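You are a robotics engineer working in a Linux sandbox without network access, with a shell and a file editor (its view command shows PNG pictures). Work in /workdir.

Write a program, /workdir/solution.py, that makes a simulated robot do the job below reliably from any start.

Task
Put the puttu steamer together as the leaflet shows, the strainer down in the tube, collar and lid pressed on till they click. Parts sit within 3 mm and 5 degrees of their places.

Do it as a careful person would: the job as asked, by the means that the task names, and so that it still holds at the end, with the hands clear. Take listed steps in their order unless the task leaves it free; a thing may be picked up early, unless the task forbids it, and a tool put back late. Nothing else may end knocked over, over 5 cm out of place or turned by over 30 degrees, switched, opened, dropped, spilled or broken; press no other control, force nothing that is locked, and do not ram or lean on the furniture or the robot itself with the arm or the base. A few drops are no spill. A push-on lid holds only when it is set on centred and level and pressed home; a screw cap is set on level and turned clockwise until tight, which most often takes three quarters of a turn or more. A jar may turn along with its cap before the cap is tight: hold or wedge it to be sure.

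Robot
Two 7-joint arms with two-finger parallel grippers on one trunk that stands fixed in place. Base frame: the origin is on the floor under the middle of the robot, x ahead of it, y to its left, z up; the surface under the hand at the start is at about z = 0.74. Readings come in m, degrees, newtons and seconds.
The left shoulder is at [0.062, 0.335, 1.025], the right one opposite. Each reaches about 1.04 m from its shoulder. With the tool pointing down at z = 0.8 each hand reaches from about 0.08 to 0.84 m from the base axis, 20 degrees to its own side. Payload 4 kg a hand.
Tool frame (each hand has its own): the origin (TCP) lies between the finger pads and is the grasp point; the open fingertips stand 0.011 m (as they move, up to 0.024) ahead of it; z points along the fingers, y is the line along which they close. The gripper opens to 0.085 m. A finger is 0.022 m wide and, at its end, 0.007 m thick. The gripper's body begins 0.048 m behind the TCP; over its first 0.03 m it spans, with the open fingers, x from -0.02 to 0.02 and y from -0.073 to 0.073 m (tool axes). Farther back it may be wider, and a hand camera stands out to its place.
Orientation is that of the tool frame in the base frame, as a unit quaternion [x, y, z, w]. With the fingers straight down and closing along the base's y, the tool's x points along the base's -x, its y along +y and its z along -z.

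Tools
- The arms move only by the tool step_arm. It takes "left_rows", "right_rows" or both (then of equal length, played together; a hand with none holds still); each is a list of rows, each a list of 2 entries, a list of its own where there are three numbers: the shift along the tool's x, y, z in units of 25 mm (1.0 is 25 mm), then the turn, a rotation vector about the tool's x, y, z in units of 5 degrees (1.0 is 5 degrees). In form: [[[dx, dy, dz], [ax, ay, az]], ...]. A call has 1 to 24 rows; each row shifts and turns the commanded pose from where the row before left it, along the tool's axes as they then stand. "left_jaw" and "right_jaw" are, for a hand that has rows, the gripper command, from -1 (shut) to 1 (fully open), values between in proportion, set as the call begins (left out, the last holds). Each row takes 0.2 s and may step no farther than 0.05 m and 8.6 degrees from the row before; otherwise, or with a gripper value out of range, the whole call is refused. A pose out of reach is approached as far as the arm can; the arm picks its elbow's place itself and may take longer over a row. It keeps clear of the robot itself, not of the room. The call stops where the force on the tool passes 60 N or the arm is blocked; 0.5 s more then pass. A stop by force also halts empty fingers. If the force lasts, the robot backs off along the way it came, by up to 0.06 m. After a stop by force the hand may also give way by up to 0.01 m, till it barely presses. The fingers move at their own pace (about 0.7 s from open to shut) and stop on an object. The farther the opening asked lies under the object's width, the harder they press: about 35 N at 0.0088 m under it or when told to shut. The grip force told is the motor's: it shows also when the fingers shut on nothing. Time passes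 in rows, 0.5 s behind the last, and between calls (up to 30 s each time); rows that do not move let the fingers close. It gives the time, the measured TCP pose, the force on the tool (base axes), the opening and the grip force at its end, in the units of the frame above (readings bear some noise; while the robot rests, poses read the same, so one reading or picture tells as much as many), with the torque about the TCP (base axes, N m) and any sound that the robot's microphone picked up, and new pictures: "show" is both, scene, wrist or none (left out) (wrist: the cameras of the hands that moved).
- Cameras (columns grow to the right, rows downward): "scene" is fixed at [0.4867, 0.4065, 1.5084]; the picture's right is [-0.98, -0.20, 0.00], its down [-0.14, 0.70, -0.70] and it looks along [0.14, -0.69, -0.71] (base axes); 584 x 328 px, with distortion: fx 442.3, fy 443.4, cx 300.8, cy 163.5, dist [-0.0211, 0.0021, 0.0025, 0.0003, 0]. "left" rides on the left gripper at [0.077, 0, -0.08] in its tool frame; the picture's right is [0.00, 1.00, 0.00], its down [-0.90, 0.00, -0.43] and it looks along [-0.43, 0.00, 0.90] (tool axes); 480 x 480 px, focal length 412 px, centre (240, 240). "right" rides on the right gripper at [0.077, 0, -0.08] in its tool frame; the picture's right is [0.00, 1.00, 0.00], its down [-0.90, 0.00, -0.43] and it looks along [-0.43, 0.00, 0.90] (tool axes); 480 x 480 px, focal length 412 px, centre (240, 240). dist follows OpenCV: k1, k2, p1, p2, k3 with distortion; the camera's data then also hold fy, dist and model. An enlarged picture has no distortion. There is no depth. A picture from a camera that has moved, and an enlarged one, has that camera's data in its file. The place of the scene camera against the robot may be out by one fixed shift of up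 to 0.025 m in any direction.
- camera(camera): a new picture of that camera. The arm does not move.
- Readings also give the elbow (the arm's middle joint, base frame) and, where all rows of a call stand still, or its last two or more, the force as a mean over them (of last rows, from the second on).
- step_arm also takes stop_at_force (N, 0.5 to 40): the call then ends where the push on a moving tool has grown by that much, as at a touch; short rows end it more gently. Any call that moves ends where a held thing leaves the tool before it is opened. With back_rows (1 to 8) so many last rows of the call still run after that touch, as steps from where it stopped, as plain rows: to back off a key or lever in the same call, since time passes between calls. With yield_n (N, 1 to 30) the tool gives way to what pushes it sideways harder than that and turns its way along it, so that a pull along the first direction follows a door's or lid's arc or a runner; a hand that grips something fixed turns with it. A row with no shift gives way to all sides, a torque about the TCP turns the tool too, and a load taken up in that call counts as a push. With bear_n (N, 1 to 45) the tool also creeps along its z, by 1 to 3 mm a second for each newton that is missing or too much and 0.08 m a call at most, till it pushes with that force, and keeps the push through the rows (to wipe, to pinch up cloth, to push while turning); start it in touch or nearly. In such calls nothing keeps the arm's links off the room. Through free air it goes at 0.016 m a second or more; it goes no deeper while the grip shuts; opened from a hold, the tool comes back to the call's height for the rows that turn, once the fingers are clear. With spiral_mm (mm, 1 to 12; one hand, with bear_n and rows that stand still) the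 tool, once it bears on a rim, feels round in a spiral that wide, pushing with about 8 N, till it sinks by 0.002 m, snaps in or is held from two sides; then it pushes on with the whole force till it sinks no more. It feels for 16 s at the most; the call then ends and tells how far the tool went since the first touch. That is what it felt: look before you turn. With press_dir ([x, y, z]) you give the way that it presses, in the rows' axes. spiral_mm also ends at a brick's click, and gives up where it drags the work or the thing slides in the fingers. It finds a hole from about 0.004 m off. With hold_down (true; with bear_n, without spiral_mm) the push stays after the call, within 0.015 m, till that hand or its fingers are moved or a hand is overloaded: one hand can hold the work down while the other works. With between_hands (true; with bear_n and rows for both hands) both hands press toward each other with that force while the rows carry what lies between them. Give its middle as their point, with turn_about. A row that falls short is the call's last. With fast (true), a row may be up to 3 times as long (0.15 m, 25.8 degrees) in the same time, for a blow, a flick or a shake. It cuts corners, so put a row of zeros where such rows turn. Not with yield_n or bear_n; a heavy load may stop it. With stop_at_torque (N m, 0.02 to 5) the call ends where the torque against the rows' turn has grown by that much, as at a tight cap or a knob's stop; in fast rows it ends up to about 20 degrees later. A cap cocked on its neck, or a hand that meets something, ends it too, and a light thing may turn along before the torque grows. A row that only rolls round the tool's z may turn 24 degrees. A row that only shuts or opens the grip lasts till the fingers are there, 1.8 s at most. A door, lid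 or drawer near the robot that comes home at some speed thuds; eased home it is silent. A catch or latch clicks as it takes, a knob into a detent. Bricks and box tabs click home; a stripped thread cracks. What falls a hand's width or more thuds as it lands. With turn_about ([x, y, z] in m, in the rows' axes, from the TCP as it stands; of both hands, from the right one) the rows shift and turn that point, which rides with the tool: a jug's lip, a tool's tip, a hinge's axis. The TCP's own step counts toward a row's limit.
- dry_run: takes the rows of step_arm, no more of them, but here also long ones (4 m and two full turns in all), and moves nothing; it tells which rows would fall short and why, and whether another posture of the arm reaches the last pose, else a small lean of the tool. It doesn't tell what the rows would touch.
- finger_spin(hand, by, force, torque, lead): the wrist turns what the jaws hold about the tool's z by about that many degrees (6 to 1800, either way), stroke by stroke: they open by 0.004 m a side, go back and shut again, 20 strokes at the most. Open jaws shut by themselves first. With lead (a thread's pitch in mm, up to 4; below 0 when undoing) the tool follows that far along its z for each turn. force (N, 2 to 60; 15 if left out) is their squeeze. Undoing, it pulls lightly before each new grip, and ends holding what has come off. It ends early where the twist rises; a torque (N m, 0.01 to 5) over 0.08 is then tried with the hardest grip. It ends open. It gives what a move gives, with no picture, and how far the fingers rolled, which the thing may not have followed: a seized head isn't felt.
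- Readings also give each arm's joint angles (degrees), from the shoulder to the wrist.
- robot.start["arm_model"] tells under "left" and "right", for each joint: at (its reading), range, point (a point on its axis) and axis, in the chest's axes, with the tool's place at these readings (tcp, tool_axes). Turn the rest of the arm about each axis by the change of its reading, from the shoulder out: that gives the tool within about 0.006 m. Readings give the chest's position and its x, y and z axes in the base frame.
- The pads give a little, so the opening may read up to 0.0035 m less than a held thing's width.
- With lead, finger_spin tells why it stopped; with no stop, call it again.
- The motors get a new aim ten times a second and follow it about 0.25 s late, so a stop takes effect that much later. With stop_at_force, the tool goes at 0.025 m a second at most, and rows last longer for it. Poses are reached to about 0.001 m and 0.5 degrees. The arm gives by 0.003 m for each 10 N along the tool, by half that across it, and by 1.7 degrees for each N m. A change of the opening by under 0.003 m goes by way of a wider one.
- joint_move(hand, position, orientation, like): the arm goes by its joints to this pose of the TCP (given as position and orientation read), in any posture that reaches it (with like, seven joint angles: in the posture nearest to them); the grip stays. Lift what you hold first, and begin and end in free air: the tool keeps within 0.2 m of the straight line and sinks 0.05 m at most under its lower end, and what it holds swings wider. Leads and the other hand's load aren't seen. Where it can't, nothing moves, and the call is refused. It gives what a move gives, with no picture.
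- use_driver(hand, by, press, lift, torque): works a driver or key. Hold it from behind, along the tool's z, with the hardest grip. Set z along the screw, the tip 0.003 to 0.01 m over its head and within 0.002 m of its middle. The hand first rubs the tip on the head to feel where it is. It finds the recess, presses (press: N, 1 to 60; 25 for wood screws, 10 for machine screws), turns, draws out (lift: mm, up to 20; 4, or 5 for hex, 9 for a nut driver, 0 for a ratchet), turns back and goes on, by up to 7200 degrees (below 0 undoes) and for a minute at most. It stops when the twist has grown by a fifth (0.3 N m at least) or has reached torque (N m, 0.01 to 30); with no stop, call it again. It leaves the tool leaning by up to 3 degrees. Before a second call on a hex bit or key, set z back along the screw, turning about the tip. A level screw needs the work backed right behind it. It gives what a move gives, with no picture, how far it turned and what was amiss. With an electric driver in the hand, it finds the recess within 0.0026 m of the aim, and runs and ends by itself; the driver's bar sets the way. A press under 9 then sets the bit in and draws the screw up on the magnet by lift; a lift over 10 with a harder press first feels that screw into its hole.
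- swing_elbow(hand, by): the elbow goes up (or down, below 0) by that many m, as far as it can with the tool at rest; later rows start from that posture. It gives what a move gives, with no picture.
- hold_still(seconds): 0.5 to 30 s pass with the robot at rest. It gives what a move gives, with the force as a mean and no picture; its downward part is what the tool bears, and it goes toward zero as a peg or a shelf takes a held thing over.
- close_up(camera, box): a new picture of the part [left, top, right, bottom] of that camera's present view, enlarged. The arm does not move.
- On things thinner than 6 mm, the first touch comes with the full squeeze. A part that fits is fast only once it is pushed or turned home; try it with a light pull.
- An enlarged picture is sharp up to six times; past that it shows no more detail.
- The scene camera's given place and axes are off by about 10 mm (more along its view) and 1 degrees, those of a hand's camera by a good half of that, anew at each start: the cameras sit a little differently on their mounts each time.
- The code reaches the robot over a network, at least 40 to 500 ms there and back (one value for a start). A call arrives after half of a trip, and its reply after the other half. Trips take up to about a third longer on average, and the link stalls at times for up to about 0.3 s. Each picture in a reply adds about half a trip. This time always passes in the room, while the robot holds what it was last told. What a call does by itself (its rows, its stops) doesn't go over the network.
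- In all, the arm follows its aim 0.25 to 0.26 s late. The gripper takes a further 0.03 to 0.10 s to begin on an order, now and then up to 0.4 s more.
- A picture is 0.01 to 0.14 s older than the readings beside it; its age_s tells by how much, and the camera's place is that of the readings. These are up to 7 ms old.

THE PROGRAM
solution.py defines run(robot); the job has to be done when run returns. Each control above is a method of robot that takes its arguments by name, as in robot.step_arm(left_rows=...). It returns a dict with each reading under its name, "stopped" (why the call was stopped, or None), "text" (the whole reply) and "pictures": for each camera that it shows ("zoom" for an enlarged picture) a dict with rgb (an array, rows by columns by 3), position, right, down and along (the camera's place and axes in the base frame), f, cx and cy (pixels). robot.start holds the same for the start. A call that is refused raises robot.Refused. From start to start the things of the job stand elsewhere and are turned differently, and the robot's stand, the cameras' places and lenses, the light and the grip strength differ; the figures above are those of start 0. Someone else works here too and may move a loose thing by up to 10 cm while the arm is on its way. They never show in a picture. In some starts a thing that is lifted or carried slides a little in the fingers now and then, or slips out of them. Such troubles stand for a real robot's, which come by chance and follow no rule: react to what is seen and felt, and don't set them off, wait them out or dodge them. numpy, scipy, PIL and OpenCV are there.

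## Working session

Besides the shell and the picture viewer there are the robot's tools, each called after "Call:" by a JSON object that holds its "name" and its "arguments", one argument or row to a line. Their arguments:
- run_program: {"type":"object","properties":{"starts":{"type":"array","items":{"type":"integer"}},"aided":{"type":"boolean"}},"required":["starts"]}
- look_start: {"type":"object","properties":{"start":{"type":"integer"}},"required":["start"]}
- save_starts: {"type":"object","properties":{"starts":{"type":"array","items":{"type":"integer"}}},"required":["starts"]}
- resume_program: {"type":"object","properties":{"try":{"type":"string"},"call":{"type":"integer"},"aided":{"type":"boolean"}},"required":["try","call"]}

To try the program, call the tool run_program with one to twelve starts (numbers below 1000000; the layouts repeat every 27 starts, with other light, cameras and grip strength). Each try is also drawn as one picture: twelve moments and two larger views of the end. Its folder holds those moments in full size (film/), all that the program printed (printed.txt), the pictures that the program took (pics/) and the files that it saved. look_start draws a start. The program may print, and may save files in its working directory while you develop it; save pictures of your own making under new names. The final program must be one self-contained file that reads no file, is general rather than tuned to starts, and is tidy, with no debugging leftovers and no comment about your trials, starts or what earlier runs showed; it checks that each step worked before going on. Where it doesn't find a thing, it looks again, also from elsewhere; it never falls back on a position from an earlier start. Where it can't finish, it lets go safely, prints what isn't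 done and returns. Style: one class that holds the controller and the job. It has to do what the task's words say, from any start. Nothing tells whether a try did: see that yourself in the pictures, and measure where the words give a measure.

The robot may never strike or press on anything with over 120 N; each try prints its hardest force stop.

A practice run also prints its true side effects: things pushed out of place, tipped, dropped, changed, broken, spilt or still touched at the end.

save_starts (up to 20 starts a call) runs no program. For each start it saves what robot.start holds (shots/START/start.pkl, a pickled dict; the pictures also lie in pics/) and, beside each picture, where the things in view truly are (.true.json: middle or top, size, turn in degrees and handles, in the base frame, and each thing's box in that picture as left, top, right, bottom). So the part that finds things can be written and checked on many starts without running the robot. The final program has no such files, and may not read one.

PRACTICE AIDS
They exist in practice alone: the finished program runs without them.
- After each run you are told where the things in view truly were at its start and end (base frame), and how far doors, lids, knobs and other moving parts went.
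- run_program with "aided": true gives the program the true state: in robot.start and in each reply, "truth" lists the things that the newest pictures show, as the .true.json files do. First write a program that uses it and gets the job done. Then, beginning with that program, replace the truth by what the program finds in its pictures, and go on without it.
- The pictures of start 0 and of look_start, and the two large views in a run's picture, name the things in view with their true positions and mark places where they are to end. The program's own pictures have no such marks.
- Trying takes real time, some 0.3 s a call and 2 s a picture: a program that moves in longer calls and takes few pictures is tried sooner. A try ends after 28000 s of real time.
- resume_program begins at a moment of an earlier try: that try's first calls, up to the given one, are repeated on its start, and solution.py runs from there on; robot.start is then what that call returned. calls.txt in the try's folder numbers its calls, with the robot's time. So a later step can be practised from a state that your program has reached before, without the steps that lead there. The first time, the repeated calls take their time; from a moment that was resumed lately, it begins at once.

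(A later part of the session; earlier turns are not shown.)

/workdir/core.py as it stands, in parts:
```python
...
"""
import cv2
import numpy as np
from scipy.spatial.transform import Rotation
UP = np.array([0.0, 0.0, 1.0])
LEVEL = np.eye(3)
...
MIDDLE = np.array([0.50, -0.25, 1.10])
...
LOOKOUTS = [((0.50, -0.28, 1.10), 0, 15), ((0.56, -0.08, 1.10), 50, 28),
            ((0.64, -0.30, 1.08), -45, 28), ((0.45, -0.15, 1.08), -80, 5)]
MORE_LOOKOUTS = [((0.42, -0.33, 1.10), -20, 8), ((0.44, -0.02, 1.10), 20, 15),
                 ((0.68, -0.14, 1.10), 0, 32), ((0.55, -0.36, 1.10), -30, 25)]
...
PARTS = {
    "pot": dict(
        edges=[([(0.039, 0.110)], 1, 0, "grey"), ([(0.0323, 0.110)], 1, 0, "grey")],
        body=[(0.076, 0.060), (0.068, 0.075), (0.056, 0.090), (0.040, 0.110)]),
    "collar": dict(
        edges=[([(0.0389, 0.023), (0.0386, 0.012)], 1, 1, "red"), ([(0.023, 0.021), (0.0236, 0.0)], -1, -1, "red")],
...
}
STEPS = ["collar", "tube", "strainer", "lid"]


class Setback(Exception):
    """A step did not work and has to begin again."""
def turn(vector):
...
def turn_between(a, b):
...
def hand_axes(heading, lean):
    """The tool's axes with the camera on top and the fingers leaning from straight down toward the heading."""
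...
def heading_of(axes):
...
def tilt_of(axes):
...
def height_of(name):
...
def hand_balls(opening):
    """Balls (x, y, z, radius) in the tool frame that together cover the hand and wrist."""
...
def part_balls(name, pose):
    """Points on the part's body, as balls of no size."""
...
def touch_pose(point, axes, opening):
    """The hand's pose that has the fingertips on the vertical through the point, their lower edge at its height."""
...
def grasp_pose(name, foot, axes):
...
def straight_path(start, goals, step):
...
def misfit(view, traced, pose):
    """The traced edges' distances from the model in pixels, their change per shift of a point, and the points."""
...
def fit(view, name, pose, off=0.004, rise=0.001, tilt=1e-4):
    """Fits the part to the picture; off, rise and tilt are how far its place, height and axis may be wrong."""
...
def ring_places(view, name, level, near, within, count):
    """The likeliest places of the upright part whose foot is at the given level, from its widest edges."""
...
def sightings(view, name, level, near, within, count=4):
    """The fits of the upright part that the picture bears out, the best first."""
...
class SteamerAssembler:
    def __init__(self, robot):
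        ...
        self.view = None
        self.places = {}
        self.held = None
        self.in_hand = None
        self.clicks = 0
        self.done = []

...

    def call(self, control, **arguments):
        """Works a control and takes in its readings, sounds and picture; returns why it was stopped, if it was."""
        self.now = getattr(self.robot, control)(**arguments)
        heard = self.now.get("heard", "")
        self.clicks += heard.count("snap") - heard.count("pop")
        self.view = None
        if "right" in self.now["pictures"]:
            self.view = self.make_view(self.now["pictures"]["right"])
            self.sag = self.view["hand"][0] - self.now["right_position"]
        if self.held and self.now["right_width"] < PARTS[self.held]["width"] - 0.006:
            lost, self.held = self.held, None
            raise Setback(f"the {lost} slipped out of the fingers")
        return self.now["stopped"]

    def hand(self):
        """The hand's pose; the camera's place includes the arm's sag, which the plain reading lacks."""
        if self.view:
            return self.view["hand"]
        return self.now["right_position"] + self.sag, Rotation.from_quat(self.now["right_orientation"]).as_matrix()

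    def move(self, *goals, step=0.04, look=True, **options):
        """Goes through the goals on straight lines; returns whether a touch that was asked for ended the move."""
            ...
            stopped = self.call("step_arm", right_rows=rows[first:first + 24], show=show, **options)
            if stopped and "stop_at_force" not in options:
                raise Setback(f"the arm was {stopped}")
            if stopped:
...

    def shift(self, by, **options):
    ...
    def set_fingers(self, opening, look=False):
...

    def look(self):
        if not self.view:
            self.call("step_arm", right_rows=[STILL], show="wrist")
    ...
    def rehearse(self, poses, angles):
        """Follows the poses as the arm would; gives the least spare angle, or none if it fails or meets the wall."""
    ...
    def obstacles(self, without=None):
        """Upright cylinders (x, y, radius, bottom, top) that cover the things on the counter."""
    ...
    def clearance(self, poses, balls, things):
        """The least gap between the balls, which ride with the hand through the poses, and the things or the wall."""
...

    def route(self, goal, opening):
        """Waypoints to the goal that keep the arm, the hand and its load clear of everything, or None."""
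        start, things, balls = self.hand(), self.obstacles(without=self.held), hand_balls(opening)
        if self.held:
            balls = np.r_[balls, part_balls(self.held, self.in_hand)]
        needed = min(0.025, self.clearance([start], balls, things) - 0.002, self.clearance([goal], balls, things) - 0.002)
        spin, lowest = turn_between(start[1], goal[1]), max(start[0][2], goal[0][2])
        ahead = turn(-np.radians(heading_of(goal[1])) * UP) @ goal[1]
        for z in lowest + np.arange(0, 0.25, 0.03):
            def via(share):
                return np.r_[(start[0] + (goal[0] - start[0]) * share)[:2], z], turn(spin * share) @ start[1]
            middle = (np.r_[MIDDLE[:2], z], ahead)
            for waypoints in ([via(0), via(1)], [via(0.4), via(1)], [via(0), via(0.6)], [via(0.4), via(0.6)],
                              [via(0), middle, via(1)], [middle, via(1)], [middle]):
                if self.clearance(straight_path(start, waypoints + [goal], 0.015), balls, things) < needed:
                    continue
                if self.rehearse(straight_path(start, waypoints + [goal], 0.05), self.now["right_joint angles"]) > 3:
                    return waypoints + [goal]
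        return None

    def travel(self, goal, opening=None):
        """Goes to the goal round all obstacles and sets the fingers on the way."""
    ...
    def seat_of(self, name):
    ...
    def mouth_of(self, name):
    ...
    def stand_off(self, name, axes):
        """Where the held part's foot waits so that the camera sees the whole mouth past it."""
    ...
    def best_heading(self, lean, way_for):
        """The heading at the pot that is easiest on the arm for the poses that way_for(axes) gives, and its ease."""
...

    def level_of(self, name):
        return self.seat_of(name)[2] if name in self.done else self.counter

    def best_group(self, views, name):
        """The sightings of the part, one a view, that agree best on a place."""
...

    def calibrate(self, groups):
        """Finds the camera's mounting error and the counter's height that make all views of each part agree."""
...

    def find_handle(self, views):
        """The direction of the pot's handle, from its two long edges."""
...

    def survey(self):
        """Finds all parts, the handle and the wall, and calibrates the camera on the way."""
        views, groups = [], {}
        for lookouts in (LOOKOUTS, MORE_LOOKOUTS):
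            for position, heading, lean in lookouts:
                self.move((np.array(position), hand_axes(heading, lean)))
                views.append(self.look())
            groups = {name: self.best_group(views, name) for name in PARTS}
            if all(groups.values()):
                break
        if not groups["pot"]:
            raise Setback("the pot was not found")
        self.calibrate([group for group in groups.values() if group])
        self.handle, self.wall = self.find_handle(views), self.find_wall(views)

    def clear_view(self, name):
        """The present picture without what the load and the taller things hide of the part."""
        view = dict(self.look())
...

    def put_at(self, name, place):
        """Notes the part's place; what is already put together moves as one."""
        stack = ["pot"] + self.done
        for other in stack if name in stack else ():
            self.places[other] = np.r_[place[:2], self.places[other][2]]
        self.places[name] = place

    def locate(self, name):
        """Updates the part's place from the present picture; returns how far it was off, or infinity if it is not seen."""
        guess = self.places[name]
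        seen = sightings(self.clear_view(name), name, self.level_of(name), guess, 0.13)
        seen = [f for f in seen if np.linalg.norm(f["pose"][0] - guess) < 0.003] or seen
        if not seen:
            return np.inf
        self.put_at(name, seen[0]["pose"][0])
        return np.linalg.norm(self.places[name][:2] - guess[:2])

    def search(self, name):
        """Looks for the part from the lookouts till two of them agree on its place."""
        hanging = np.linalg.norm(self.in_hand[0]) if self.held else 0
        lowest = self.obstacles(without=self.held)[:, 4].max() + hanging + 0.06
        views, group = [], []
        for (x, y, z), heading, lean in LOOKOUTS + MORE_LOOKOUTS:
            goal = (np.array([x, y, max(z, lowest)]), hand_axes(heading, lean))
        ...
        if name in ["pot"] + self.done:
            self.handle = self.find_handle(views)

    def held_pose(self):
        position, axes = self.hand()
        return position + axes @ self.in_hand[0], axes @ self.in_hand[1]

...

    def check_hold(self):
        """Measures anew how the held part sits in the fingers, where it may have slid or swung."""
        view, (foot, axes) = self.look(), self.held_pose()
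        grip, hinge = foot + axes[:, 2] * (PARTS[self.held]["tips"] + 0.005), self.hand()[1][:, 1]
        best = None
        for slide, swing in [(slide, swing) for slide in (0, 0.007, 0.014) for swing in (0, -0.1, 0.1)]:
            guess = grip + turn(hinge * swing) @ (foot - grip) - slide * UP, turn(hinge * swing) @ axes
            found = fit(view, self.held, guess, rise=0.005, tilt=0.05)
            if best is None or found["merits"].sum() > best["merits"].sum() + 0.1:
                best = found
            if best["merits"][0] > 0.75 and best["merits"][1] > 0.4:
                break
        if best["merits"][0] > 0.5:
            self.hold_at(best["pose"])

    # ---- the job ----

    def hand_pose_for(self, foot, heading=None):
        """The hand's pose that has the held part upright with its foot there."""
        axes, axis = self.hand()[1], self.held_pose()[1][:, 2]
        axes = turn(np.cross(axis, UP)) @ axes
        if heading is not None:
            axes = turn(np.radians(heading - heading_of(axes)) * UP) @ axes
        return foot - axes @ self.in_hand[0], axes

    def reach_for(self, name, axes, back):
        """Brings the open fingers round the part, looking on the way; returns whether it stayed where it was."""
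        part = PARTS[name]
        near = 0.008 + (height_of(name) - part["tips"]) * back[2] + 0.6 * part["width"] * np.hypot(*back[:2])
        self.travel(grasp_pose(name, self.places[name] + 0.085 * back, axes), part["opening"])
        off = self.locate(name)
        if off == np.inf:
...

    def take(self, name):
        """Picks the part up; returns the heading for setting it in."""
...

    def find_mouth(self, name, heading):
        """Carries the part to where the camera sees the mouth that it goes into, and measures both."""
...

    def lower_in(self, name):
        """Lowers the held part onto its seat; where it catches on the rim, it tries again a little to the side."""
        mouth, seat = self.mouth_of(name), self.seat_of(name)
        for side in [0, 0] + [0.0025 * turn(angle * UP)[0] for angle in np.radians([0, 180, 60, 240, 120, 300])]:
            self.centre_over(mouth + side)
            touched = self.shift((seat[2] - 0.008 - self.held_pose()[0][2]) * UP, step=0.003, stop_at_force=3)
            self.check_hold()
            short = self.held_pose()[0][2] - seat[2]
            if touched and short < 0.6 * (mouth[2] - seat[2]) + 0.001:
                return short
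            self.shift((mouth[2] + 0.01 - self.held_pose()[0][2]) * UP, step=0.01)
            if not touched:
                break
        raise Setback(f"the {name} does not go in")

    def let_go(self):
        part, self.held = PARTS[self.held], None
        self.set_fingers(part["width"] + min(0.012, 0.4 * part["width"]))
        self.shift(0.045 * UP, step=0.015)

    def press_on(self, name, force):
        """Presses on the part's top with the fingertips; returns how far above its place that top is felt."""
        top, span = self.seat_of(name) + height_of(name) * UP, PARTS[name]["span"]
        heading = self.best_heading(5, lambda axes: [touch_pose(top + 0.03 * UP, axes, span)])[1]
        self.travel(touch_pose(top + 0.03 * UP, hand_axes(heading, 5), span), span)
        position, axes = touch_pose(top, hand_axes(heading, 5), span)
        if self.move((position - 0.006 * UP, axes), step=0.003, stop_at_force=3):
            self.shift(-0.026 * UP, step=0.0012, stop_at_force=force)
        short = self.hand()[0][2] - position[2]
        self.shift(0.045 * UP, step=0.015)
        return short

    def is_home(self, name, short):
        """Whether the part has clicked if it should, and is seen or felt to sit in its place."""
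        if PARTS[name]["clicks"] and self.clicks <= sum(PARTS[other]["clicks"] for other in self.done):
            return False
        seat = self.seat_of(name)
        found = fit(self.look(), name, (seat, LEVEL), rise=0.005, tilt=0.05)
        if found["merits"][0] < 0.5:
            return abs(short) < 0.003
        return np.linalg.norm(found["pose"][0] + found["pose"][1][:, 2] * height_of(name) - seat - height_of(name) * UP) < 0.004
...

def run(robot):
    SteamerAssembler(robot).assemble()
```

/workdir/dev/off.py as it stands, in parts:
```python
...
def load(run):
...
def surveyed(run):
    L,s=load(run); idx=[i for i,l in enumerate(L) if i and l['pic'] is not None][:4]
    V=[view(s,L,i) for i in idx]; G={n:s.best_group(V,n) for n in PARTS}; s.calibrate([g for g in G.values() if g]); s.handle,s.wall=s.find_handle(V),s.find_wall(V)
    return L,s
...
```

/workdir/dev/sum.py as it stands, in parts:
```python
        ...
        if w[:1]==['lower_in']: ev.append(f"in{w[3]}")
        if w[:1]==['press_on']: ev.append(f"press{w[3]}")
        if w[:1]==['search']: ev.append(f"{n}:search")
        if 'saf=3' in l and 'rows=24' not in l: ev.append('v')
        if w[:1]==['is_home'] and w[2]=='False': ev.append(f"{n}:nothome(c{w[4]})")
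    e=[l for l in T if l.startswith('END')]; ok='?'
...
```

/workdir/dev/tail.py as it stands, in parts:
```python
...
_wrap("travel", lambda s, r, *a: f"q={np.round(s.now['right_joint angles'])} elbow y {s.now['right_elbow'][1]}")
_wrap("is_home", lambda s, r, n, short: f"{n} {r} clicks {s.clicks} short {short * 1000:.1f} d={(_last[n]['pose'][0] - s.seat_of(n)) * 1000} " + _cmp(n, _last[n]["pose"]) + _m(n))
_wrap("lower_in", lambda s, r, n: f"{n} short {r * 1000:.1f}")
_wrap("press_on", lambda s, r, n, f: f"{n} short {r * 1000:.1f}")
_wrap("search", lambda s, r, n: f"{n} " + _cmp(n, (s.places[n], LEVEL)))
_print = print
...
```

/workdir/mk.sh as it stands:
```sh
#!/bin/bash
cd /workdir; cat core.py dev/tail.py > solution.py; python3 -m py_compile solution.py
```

```bash
cd /workdir; cp core.py dev/core_014.py; python3 - <<'EOF'
s=open('core.py').read()
def rep(a,b,cnt=1):
    global s
    assert s.count(a)>=1,a
    s=s.replace(a,b,cnt)
def between(a,b,new):
    global s
    i=s.index(a); j=s.index(b,i); s=s[:i]+new+s[j:]

rep('import cv2\nimport numpy','from itertools import product\n\nimport cv2\nimport numpy')
rep('STEPS = ["collar", "tube", "strainer", "lid"]\n','STEPS = ["collar", "tube", "strainer", "lid"]\nATTEMPTS = 6\n')
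rep('''        self.places = {}
        self.held = None
''','''        self.places = {}
        self.sighted = {}
        self.free_spot = None
        self.held = None
''')
between('    def call(self, control','    def hand(self):','''    def call(self, control, **arguments):
        """Works a control and takes in its readings, sounds and picture; returns why it was stopped, if it was."""
        try:
            self.now = getattr(self.robot, control)(**arguments)
        except self.robot.Refused as refusal:
            raise Setback(f"{control} was refused: {refusal}") from refusal
        heard = self.now.get("heard", "")
        self.clicks += heard.count("snap") - heard.count("pop")
        self.view = None
        if "right" in self.now["pictures"]:
            self.view = self.make_view(self.now["pictures"]["right"])
            self.sag = self.view["hand"][0] - self.now["right_position"]
        if self.held and self.now["right_width"] < PARTS[self.held]["width"] - 0.006:
            self.places[self.held] = np.r_[self.held_pose()[0][:2], self.counter]
            lost, self.held = self.held, None
            raise Setback(f"the {lost} slipped out of the fingers")
        return self.now["stopped"]

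''')
rep('''            if stopped and "stop_at_force" not in options:
''','''            if stopped and "left the tool" in stopped and not self.held:
                return self.move(*goals, step=step, look=look, **options)
            if stopped and "stop_at_force" not in options:
''')
rep('''    def look(self):
''','''    def upward_force(self):
        self.call("hold_still", seconds=2.5)
        return self.now["right_mean force"][2]

    def look(self):
''')
between('    def route(self, goal','    def travel(','''    def route(self, goal, opening):
        """Waypoints to the goal that keep the arm, the hand and its load clear of everything, or None."""
        start, things, balls = self.hand(), self.obstacles(without=self.held), hand_balls(opening)
        if self.held:
            balls = np.r_[balls, part_balls(self.held, self.in_hand)]
        at_ends = min(self.clearance([pose], balls, things) for pose in (start, goal)) - 0.002
        halfway = ((start[0] + goal[0]) / 2, turn(turn_between(start[1], goal[1]) / 2) @ start[1])
        ahead = turn(-np.radians(heading_of(goal[1])) * UP) @ goal[1]
        detours = [halfway, ((halfway[0] + MIDDLE) / 2, halfway[1]), (MIDDLE, ahead)]
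        levels = max(start[0][2], goal[0][2]) + np.arange(0, 0.25, 0.04)
        upright = sorted(product((1, 0.6, 0.3), repeat=2), key=sum, reverse=True)
        for gap, z, (lift, drop), (place, axes) in product((0.025, 0.01), levels, upright, detours):
            waypoints = [(start[0] + lift * (z - start[0][2]) * UP, start[1]), (np.r_[place[:2], z], axes),
                         (goal[0] + drop * (z - goal[0][2]) * UP, goal[1]), goal]
            if (self.clearance(straight_path(start, waypoints, 0.015), balls, things) > min(gap, at_ends)
                    and self.rehearse(straight_path(start, waypoints, 0.05), self.now["right_joint angles"]) > 3):
                return waypoints
        return None

''')
between('    def level_of(self','    def best_group(','''    def level_of(self, name):
        return self.seat_of(name)[2] if name in self.done else self.counter

''')
between('    def calibrate(self','    def find_handle(','''    def calibrate(self):
        """Finds the camera's mounting error and the counter's height with which all sightings agree; returns the places."""
        groups = list(self.sighted.values())
        start = np.r_[np.zeros(6), 0.74, np.ravel([np.mean([f["pose"][0][:2] for f in group], 0) for group in groups])]
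        prior = 20 / np.r_[[0.005] * 3, [0.008] * 3, 0.001, [1.0] * 2 * len(groups)] ** 2
        x = np.r_[self.mount_error, self.counter, start[7:]]
        for softness in (8, 4, 2, 1, 1, 0.7, 0.7):
            matrix, vector = np.diag(prior), prior * (start - x)
            for i, group in enumerate(groups):
                for found in group:
                    view = found["view"]
                    self.correct(view)
                    distance, change, points = misfit(view, found["traced"], (np.r_[x[7 + 2 * i:9 + 2 * i], x[6]], LEVEL))
                    jacobian = np.zeros((len(distance), len(x)))
                    jacobian[:, :3] = -change @ view["axes"]
                    jacobian[:, 3:6] = -np.cross(points - view["place"], change) @ view["axes"]
                    jacobian[:, 6], jacobian[:, 7 + 2 * i:9 + 2 * i] = change[:, 2], change[:, :2]
                    weighted = jacobian.T / (1 + (distance / softness) ** 2)
                    matrix, vector = matrix + weighted @ jacobian, vector + weighted @ distance
            x += np.linalg.solve(matrix, vector)
            self.mount_error, self.counter = x[:6].copy(), x[6]
        self.correct(self.view)
        return {name: np.r_[x[7 + 2 * i:9 + 2 * i], x[6]] for i, name in enumerate(self.sighted)}

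''')
between('    def survey(self','    def clear_view(','''    def survey(self):
        """Finds all parts, the handle and the wall, and calibrates the camera on the way."""
        views = []
        for lookouts in (LOOKOUTS, MORE_LOOKOUTS):
            for position, heading, lean in lookouts:
                self.move((np.array(position), hand_axes(heading, lean)))
                views.append(self.look())
            groups = {name: self.best_group(views, name) for name in PARTS}
            if all(groups.values()):
                break
        if not groups["pot"]:
            raise Setback("the pot was not found")
        self.sighted = {name: group for name, group in groups.items() if group}
        self.places = self.calibrate()
        self.handle, self.wall = self.find_handle(views), self.find_wall(views)

''')
between('    def put_at(self','    def search(','''    def put_at(self, name, place):
        """Notes the part's place; what is already put together moves as one."""
        stack = ["pot"] + self.done
        for other in stack if name in stack else [name]:
            self.places[other] = np.r_[place[:2], self.level_of(other)]

    def locate(self, name):
        """Updates the part's place from the present picture; returns how far it was off, or infinity if it is not seen."""
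        guess = self.places[name]
        seen = sightings(self.clear_view(name), name, self.level_of(name), guess, 0.13)
        seen = [f for f in seen if np.linalg.norm((f["pose"][0] - guess)[:2]) < 0.003] or seen
        if not seen:
            return np.inf
        found = seen[0]
        if name not in ["pot"] + self.done:
            stayed = np.linalg.norm((found["pose"][0] - guess)[:2]) < 0.006
            self.sighted[name] = (self.sighted[name] if stayed else []) + [found]
            self.calibrate()
            found = fit(found["view"], name, found["pose"])
        self.put_at(name, found["pose"][0])
        return np.linalg.norm((self.places[name] - guess)[:2])

''')
rep('''            self.handle = self.find_handle(views)

''','''            self.handle = self.find_handle(views)
        else:
            self.sighted[name] = group

''')
between('    def check_hold(self','    # ---- the job ----','''    def check_hold(self):
        """Measures anew how the held part sits in the fingers; rings within its outline mimic a lower part, so higher fits win."""
        view, (foot, axes) = self.look(), self.held_pose()
        grip, hinge = foot + axes[:, 2] * (PARTS[self.held]["tips"] + 0.005), self.hand()[1][:, 1]
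        fits = []
        for slide, swing in product((0, 0.006, -0.006, 0.012), (0, -0.1, 0.1)):
            guess = grip + turn(hinge * swing) @ (foot - grip) - slide * UP, turn(hinge * swing) @ axes
            fits.append(fit(view, self.held, guess, rise=0.005, tilt=0.05))
            if fits[0]["merits"][0] > 0.7 and abs(fits[0]["pose"][0][2] - foot[2]) < 0.002:
                break
        fits = [f for f in fits if f["merits"][0] > 0.55]
        if fits:
            self.hold_at(max(fits, key=lambda f: f["merits"].sum() + 25 * min(f["pose"][0][2] - foot[2], 0))["pose"])

    def inspect(self, name):
        """How far the part's top is from its place on the steamer, and its tilt; None if it is not seen there."""
        view, seat, mouth = self.look(), self.seat_of(name), self.mouth_of(name)
        if name == "strainer":
            fits = [fit(view, name, (seat, LEVEL), rise=1e-4, tilt=0.05)]
            fits = [f for f in fits if f["merits"][1] > 0.55]
        else:
            guesses = [seat] + [place for level in (seat[2], mouth[2]) for place in ring_places(view, name, level, seat, 0.03, 2)]
            fits = [fit(view, name, (guess, LEVEL), off=0.006, rise=0.005, tilt=0.1) for guess in guesses]
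            fits = [f for f in fits if f["merits"][0] > 0.55 and f["merits"][1] > 0.4]
        if not fits:
            return None
        foot, axes = max(fits, key=lambda f: f["merits"].sum())["pose"]
        self.places[name] = foot + (axes[:, 2] - UP) * height_of(name)
        return self.places[name] - seat, 0 if name == "strainer" else tilt_of(axes)

''')
between('    def take(self, name)','    def find_mouth(','''    def grip(self, name):
        """Shuts the fingers; returns whether they hold the part."""
        self.set_fingers(0)
        if abs(self.now["right_width"] - PARTS[name]["width"]) > 0.004:
            self.set_fingers(PARTS[name]["opening"])
            return False
        self.held = name
        self.hold_at((self.places[name], LEVEL))
        return True

    def take(self, name):
        """Picks the part up from the counter; returns the heading for setting it in."""
        for _ in range(4):
            axes, back, set_heading = self.plan(name)
            if self.reach_for(name, axes, back):
                self.free_spot = self.places[name]
                gripped = self.grip(name)
                self.shift(0.05 * back, step=0.015)
                if gripped:
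                    self.check_hold()
                    return set_heading
        raise Setback(f"the {name} could not be taken")

''')
between('    def lower_in(self','def run(robot)','''    def lower_in(self, name):
        """Lowers the held part and, once it has entered, pushes it on; returns how far short of its seat it ends."""
        mouth, seat, clicks = self.mouth_of(name), self.seat_of(name), PARTS[name]["clicks"]
        touched = self.shift((seat[2] - 0.008 - self.held_pose()[0][2]) * UP, step=0.003, stop_at_force=3)
        self.check_hold()
        level = self.held_pose()[0][2]
        if not touched:
            return np.inf
        if level < mouth[2] - 0.0025 and (self.clicks < 1 if clicks else level > seat[2] + 0.003):
            self.shift(-0.024 * UP, step=0.0011, stop_at_force=14 if clicks else 9)
            self.check_hold()
        return self.held_pose()[0][2] - seat[2]

    def set_in(self, name, heading):
        """Brings the held part onto its seat; where it catches on the rim, it tries again, later a little to the side."""
        self.clicks = 0
        for side in [0, 0] + [0.0016 * turn(angle * UP)[0] for angle in np.radians([0, 180, 60, 240, 120, 300])]:
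            self.find_mouth(name, heading)
            mouth = self.mouth_of(name)
            self.centre_over(mouth + side)
            if -0.004 < self.lower_in(name) < 0.007:
                self.let_go()
                return
            self.shift((mouth[2] + 0.015 - self.held_pose()[0][2]) * UP, step=0.01)
        raise Setback(f"the {name} does not go in")

    def let_go(self):
        part, self.held = PARTS[self.held], None
        self.set_fingers(part["width"] + min(0.012, 0.4 * part["width"]))
        self.shift(0.045 * UP, step=0.015)

    def put_down(self):
        """Stands what the hand holds on the counter, where it was taken from."""
        if self.held:
            self.places[self.held] = self.free_spot
            self.travel(self.hand_pose_for(self.free_spot + 0.04 * UP))
            self.check_hold()
            self.move(self.hand_pose_for(self.free_spot - 0.008 * UP), step=0.003, stop_at_force=3)
            self.let_go()

    def hover(self, name, foot):
        """Brings the open fingers above the part whose foot is there, on the steamer; returns the hand's axes."""
        def above(axes):
            return grasp_pose(name, foot + 0.06 * UP, axes)
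        axes = hand_axes(self.best_heading(10, lambda axes: [above(axes)])[1], 10)
        self.travel(above(axes), PARTS[name]["opening"])
        return axes

    def grip_on_steamer(self, name):
        foot = self.places[name]
        if self.move(grasp_pose(name, foot, self.hover(name, foot)), step=0.004, stop_at_force=4) or not self.grip(name):
            self.shift(0.05 * UP, step=0.015)
            raise Setback(f"the {name} could not be gripped on the steamer")

    def press_on(self, name, force):
        """Presses on the part's top with the fingertips."""
        top, span = self.seat_of(name) + height_of(name) * UP, PARTS[name]["span"]
        axes = hand_axes(self.best_heading(5, lambda axes: [touch_pose(top + 0.035 * UP, axes, span)])[1], 5)
        self.travel(touch_pose(top + 0.035 * UP, axes, span), span)
        if self.move(touch_pose(top - 0.006 * UP, axes, span), step=0.003, stop_at_force=3):
            self.shift(-0.026 * UP, step=0.0012, stop_at_force=force)
        self.shift(0.045 * UP, step=0.015)
        self.hover(name, self.seat_of(name))

    def holds_fast(self, name):
        """Tries the part with a light pull: if it is fast, the weight of what carries it comes on the hand."""
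        unloaded = self.upward_force()
        self.grip_on_steamer(name)
        self.clicks = 0
        self.shift(0.004 * UP, step=0.001, look=False)
        weight = unloaded - self.upward_force()
        self.shift(-0.009 * UP, step=0.001, stop_at_force=2)
        self.let_go()
        return weight > 1.2

    def make_fast(self, name):
        """Checks that the part sits in its place and has clicked if it should; presses on it till it has."""
        clicks = PARTS[name]["clicks"]
        for presses, force in enumerate([20, 26, 32, 0] if clicks else [8, 0]):
            seen = self.inspect(name)
            if seen is None:
                raise Setback(f"the {name} is not seen on the steamer")
            if np.linalg.norm(seen[0]) < 0.0035 and seen[1] < 4:
                if not clicks or self.clicks > 0 or presses and self.holds_fast(name):
                    return
            if not force or np.linalg.norm(seen[0][:2]) > 0.008:
                break
            self.press_on(name, force)
        self.grip_on_steamer(name)
        self.shift((self.mouth_of(name)[2] + 0.02 - self.places[name][2]) * UP, step=0.005)
        raise Setback(f"the {name} is not home")

    def is_on_steamer(self, name):
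        """After a setback, frees the hand and finds the part again, on the steamer or else on the counter."""
        self.put_down()
        self.hover(name, self.seat_of(name))
        if self.inspect(name):
            return True
        self.places.pop(name, None)
        return False

    def put_in_place(self, name):
        for attempt in range(ATTEMPTS):
            try:
                if attempt == 0 or not self.is_on_steamer(name):
                    if name not in self.places:
                        self.search(name)
                    self.set_in(name, self.take(name))
                self.make_fast(name)
                self.done.append(name)
                self.places[name] = self.seat_of(name)
                return
            except Setback as setback:
                print(setback)
        raise Setback(f"giving up on the {name}")

    def withdraw(self):
        if self.places:
            self.travel((MIDDLE + (-0.04, 0, 0.03), hand_axes(0, 15)))

    def assemble(self):
        try:
            self.get_ready()
            self.survey()
            for name in STEPS:
                self.put_in_place(name)
        except Setback as setback:
            print(setback)
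        for last_step in (self.put_down, self.withdraw):
            try:
                last_step()
            except Setback as setback:
                print(setback)
        if self.done != STEPS:
            print("not done:", ", ".join(STEPS[len(self.done):]))


''')
open('core.py','w').write(s)

t=open('dev/tail.py').read()
i=t.index('_wrap("is_home"'); j=t.index('_wrap("search"')
t=t[:i]+'''_wrap("inspect", lambda s, r, n: f"{n} " + ("None" if r is None else f"d={r[0] * 1000} tilt {r[1]:.1f} " + _cmp(n, (s.places[n], LEVEL))) + f" clicks {s.clicks}" + _m(n))
_wrap("lower_in", lambda s, r, n: f"{n} short {r * 1000:.1f}")
_wrap("press_on", lambda s, r, n, f: f"{n} force {f}")
_wrap("holds_fast", lambda s, r, n: f"{n} {r}")
_wrap("upward_force", lambda s, r: f"{r}")
_wrap("route", lambda s, r, *a: "None" if r is None else " ".join(str(np.round(w[0] * 1000).astype(int)) for w in r))
'''+t[j:]
open('dev/tail.py','w').write(t)
u=open('dev/sum.py').read()
u=u.replace('''        if w[:1]==['press_on']: ev.append(f"press{w[3]}")''','''        if w[:1]==['press_on']: ev.append(f"press{w[3]}")
        if w[:1]==['holds_fast']: ev.append(f"pull{w[2]}")
        if w[:1]==['inspect'] and w[2]=='None': ev.append(f"{n}:unseen")''')
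u=u.replace("        if 'saf=3' in l and 'rows=24' not in l: ev.append('v')\n","        if 'saf=9' in l: ev.append('push')\n")
open('dev/sum.py','w').write(u)
o=open('dev/off.py').read()
o=o.replace("s.calibrate([g for g in G.values() if g])","s.sighted={n:g for n,g in G.items() if g}; s.places=s.calibrate()")
open('dev/off.py','w').write(o)
EOF
./mk.sh; python3 - <<'EOF'
import pickle
L=pickle.load(open('/workdir/runs/012_start8/log.pkl','rb'))
print([ (l['tag'],[k for k in l['reply'] if 'mean' in k]) for l in L if l['tag']=='hold'][:3])
L=pickle.load(open('/workdir/runs/014_start9/log.pkl','rb'))
print(L[-1]['reply']['stopped'])
EOF
cd dev; cat t10.py
```

```text
[]
stopped in row 1 (right hand): the held thing left the tool; the commanded pose is now the measured one
from off import *
import time,json,pickle
# plan every layout from the true places
for i in range(27):
    r=Rb(); r.start=pickle.load(open(f'/workdir/shots/{i}/start.pkl','rb')); s=SteamerAssembler(r); th={}
    for c in ['scene','left','right']:
        for t in json.load(open(f'/workdir/shots/{i}/pics/000_{c}.true.json'))['things']: th[t['name']]=t
    for k,n in {"steamer pot": "pot", "steamer tube": "tube", "strainer": "strainer", "rubber collar": "collar", "steamer lid": "lid"}.items():
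        t=[t for m,t in th.items() if m.endswith(k)]
        if not t: continue
        t=t[0]; c=np.array(t['centre']); c[2]=.74
        if n=='pot': c-=turn(np.radians(t['yaw'])*UP)@(.018,.0385,0); s.handle=turn(np.radians(t['yaw']+55)*UP)[:,0]
        s.places[n]=c
    st=[t for m,t in th.items() if m.endswith('ball stem')]
    s.wall=(st[0]['centre'][1] if st else .068)-.568+.012
    o=f'{i:2d}'; t0=time.time()
    for n in STEPS:
        if n in s.places:
            try: a,b,h=s.plan(n); o+=f" | {n[:3]} h{heading_of(a):4.0f} l{180-tilt_of(a):2.0f} s{np.degrees(np.arccos(b[2])):2.0f} set{h:4.0f}"
            except Setback as e: o+=' | FAIL '+n
        s.places[n]=s.seat_of(n); s.done.append(n)
    print(o,f'{time.time()-t0:.1f}s')
```

```bash
cd /workdir; python3 - <<'EOF'
import pickle
L=pickle.load(open('/workdir/runs/013_start8/log.pkl','rb'))
for l in L:
    if l['tag']=='hold': print({k:v for k,v in l['reply'].items() if 'force' in k}); print(l['reply']['text'][-500:]); break
EOF
sed -n '/def reach_for/,/def grip(/p' core.py
```

```text
{'left_force': [-0.2, -1.5, -0.3], 'left_mean force': [-0.04, 0.01, 0.01], 'left_finger_force': 0.1, 'right_force': [0.5, -0.2, 0.5], 'right_mean force': [0.74, 0.46, 0.07], 'right_finger_force': 35.9}
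 9.0, 82.9, 175.4]
left_elbow: [0.1717, 0.3905, 1.4299]
right_position: [0.6143, -0.299, 0.9963]
right_orientation: [0.995, 0.035, 0.09, -0.007]
right_force: [0.5, -0.2, 0.5]
right_mean force: [0.74, 0.46, 0.07]
right_moment: [0.02, -0.04, -0.01]
right_width: 0.0572
right_finger_force: 35.9
right_joint angles: [20.1, 29.7, 28.5, 79.9, -17.3, 64.1, 14.3]
right_elbow: [0.2586, -0.2626, 1.3885]
chest position: [-0.0002, 0.0001, 1.0246]
chest axes: [[1.0, 0.0, 0.0], [0.0, 1.0, 0.0], [0.0, 0.0, 1.0]]
    def reach_for(self, name, axes, back):
        """Brings the open fingers round the part, looking on the way; returns whether it stayed where it was."""
        part = PARTS[name]
        near = 0.008 + (height_of(name) - part["tips"]) * back[2] + 0.6 * part["width"] * np.hypot(*back[:2])
        self.travel(grasp_pose(name, self.places[name] + 0.085 * back, axes), part["opening"])
        off = self.locate(name)
        if off == np.inf:
            self.search(name)
        for out in (near + 0.004, near, near):
            goal = grasp_pose(name, self.places[name] + out * back, axes)
            if off < 0.008 and abs((goal[0] - self.hand()[0]) @ axes[:, 1]) + 0.2 * np.linalg.norm(goal[0] - self.hand()[0]) > 0.002:
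                self.move(goal)
                off = self.locate(name)
        if off > 0.008:
            return False
        touched = self.move(grasp_pose(name, self.places[name], axes), step=0.004, stop_at_force=4)
        if touched or 0.005 < self.locate(name) < np.inf:
            self.shift(0.05 * back)
            return False
        return True

    def grip(self, name):
```

```bash
cd /workdir; python3 - <<'EOF'
s=open('core.py').read()
def rep(a,b,cnt=1):
    global s
    assert s.count(a)>=1,a
    s=s.replace(a,b,cnt)
rep('''        view, seat, mouth = self.look(), self.seat_of(name), self.mouth_of(name)
        if name == "strainer":
            fits =''','''        if name == "strainer":
            self.locate("tube")
        view, seat, mouth = self.look(), self.seat_of(name), self.mouth_of(name)
        if name == "strainer":
            fits =''')
rep('''            if np.linalg.norm(seen[0]) < 0.0035 and seen[1] < 4:
''','''            aside, above, tilt = np.linalg.norm(seen[0][:2]), seen[0][2], seen[1]
            if aside < 0.006 and above < 0.003 and tilt < 4:
''')
rep('''            if not force or np.linalg.norm(seen[0][:2]) > 0.008:''','''            if not force or aside > 0.008:''')
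rep('''                self.done.append(name)
                self.places[name] = self.seat_of(name)
''','''                self.done.append(name)
                self.put_at(name, self.places["tube" if name == "strainer" else name])
''')
open('core.py','w').write(s)
EOF
./mk.sh; cd dev; cat > t11.py <<'EOF'
from off import *
import time
for run,i,name,hd,inh in [('014_start0',52,'lid',16,None),('014_start4',50,'strainer',16,None)]:
    L,s=surveyed(run)
    s.done=STEPS[:STEPS.index(name)]
    for n in s.done: s.places[n]=s.seat_of(n)
    view(s,L,i-1); s.held=name; s.hold_at((s.places[name],LEVEL)); view(s,L,i)
    axes=s.hand_pose_for(0,hd)[1]; goal=s.hand_pose_for(s.stand_off(name,axes),hd)
    t0=time.time(); r=s.route(goal,0.02); print([w[0] for w in r],time.time()-t0)
    t0=time.time(); r=s.route((goal[0]+(1,0,0),goal[1]),0.02); print(r,time.time()-t0)
EOF
python3 t11.py
```

```text
[array([ 0.78, -0.36,  0.92]), array([ 0.67, -0.27,  1.11]), array([ 0.56, -0.19,  1.11]), array([ 0.56, -0.19,  1.11])] 0.35956764221191406
None 10.258737087249756
[array([ 0.67, -0.02,  1.  ]), array([ 0.62, -0.1 ,  1.19]), array([ 0.58, -0.19,  1.19]), array([ 0.58, -0.19,  1.19])] 0.20193815231323242
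None 12.554574728012085
```

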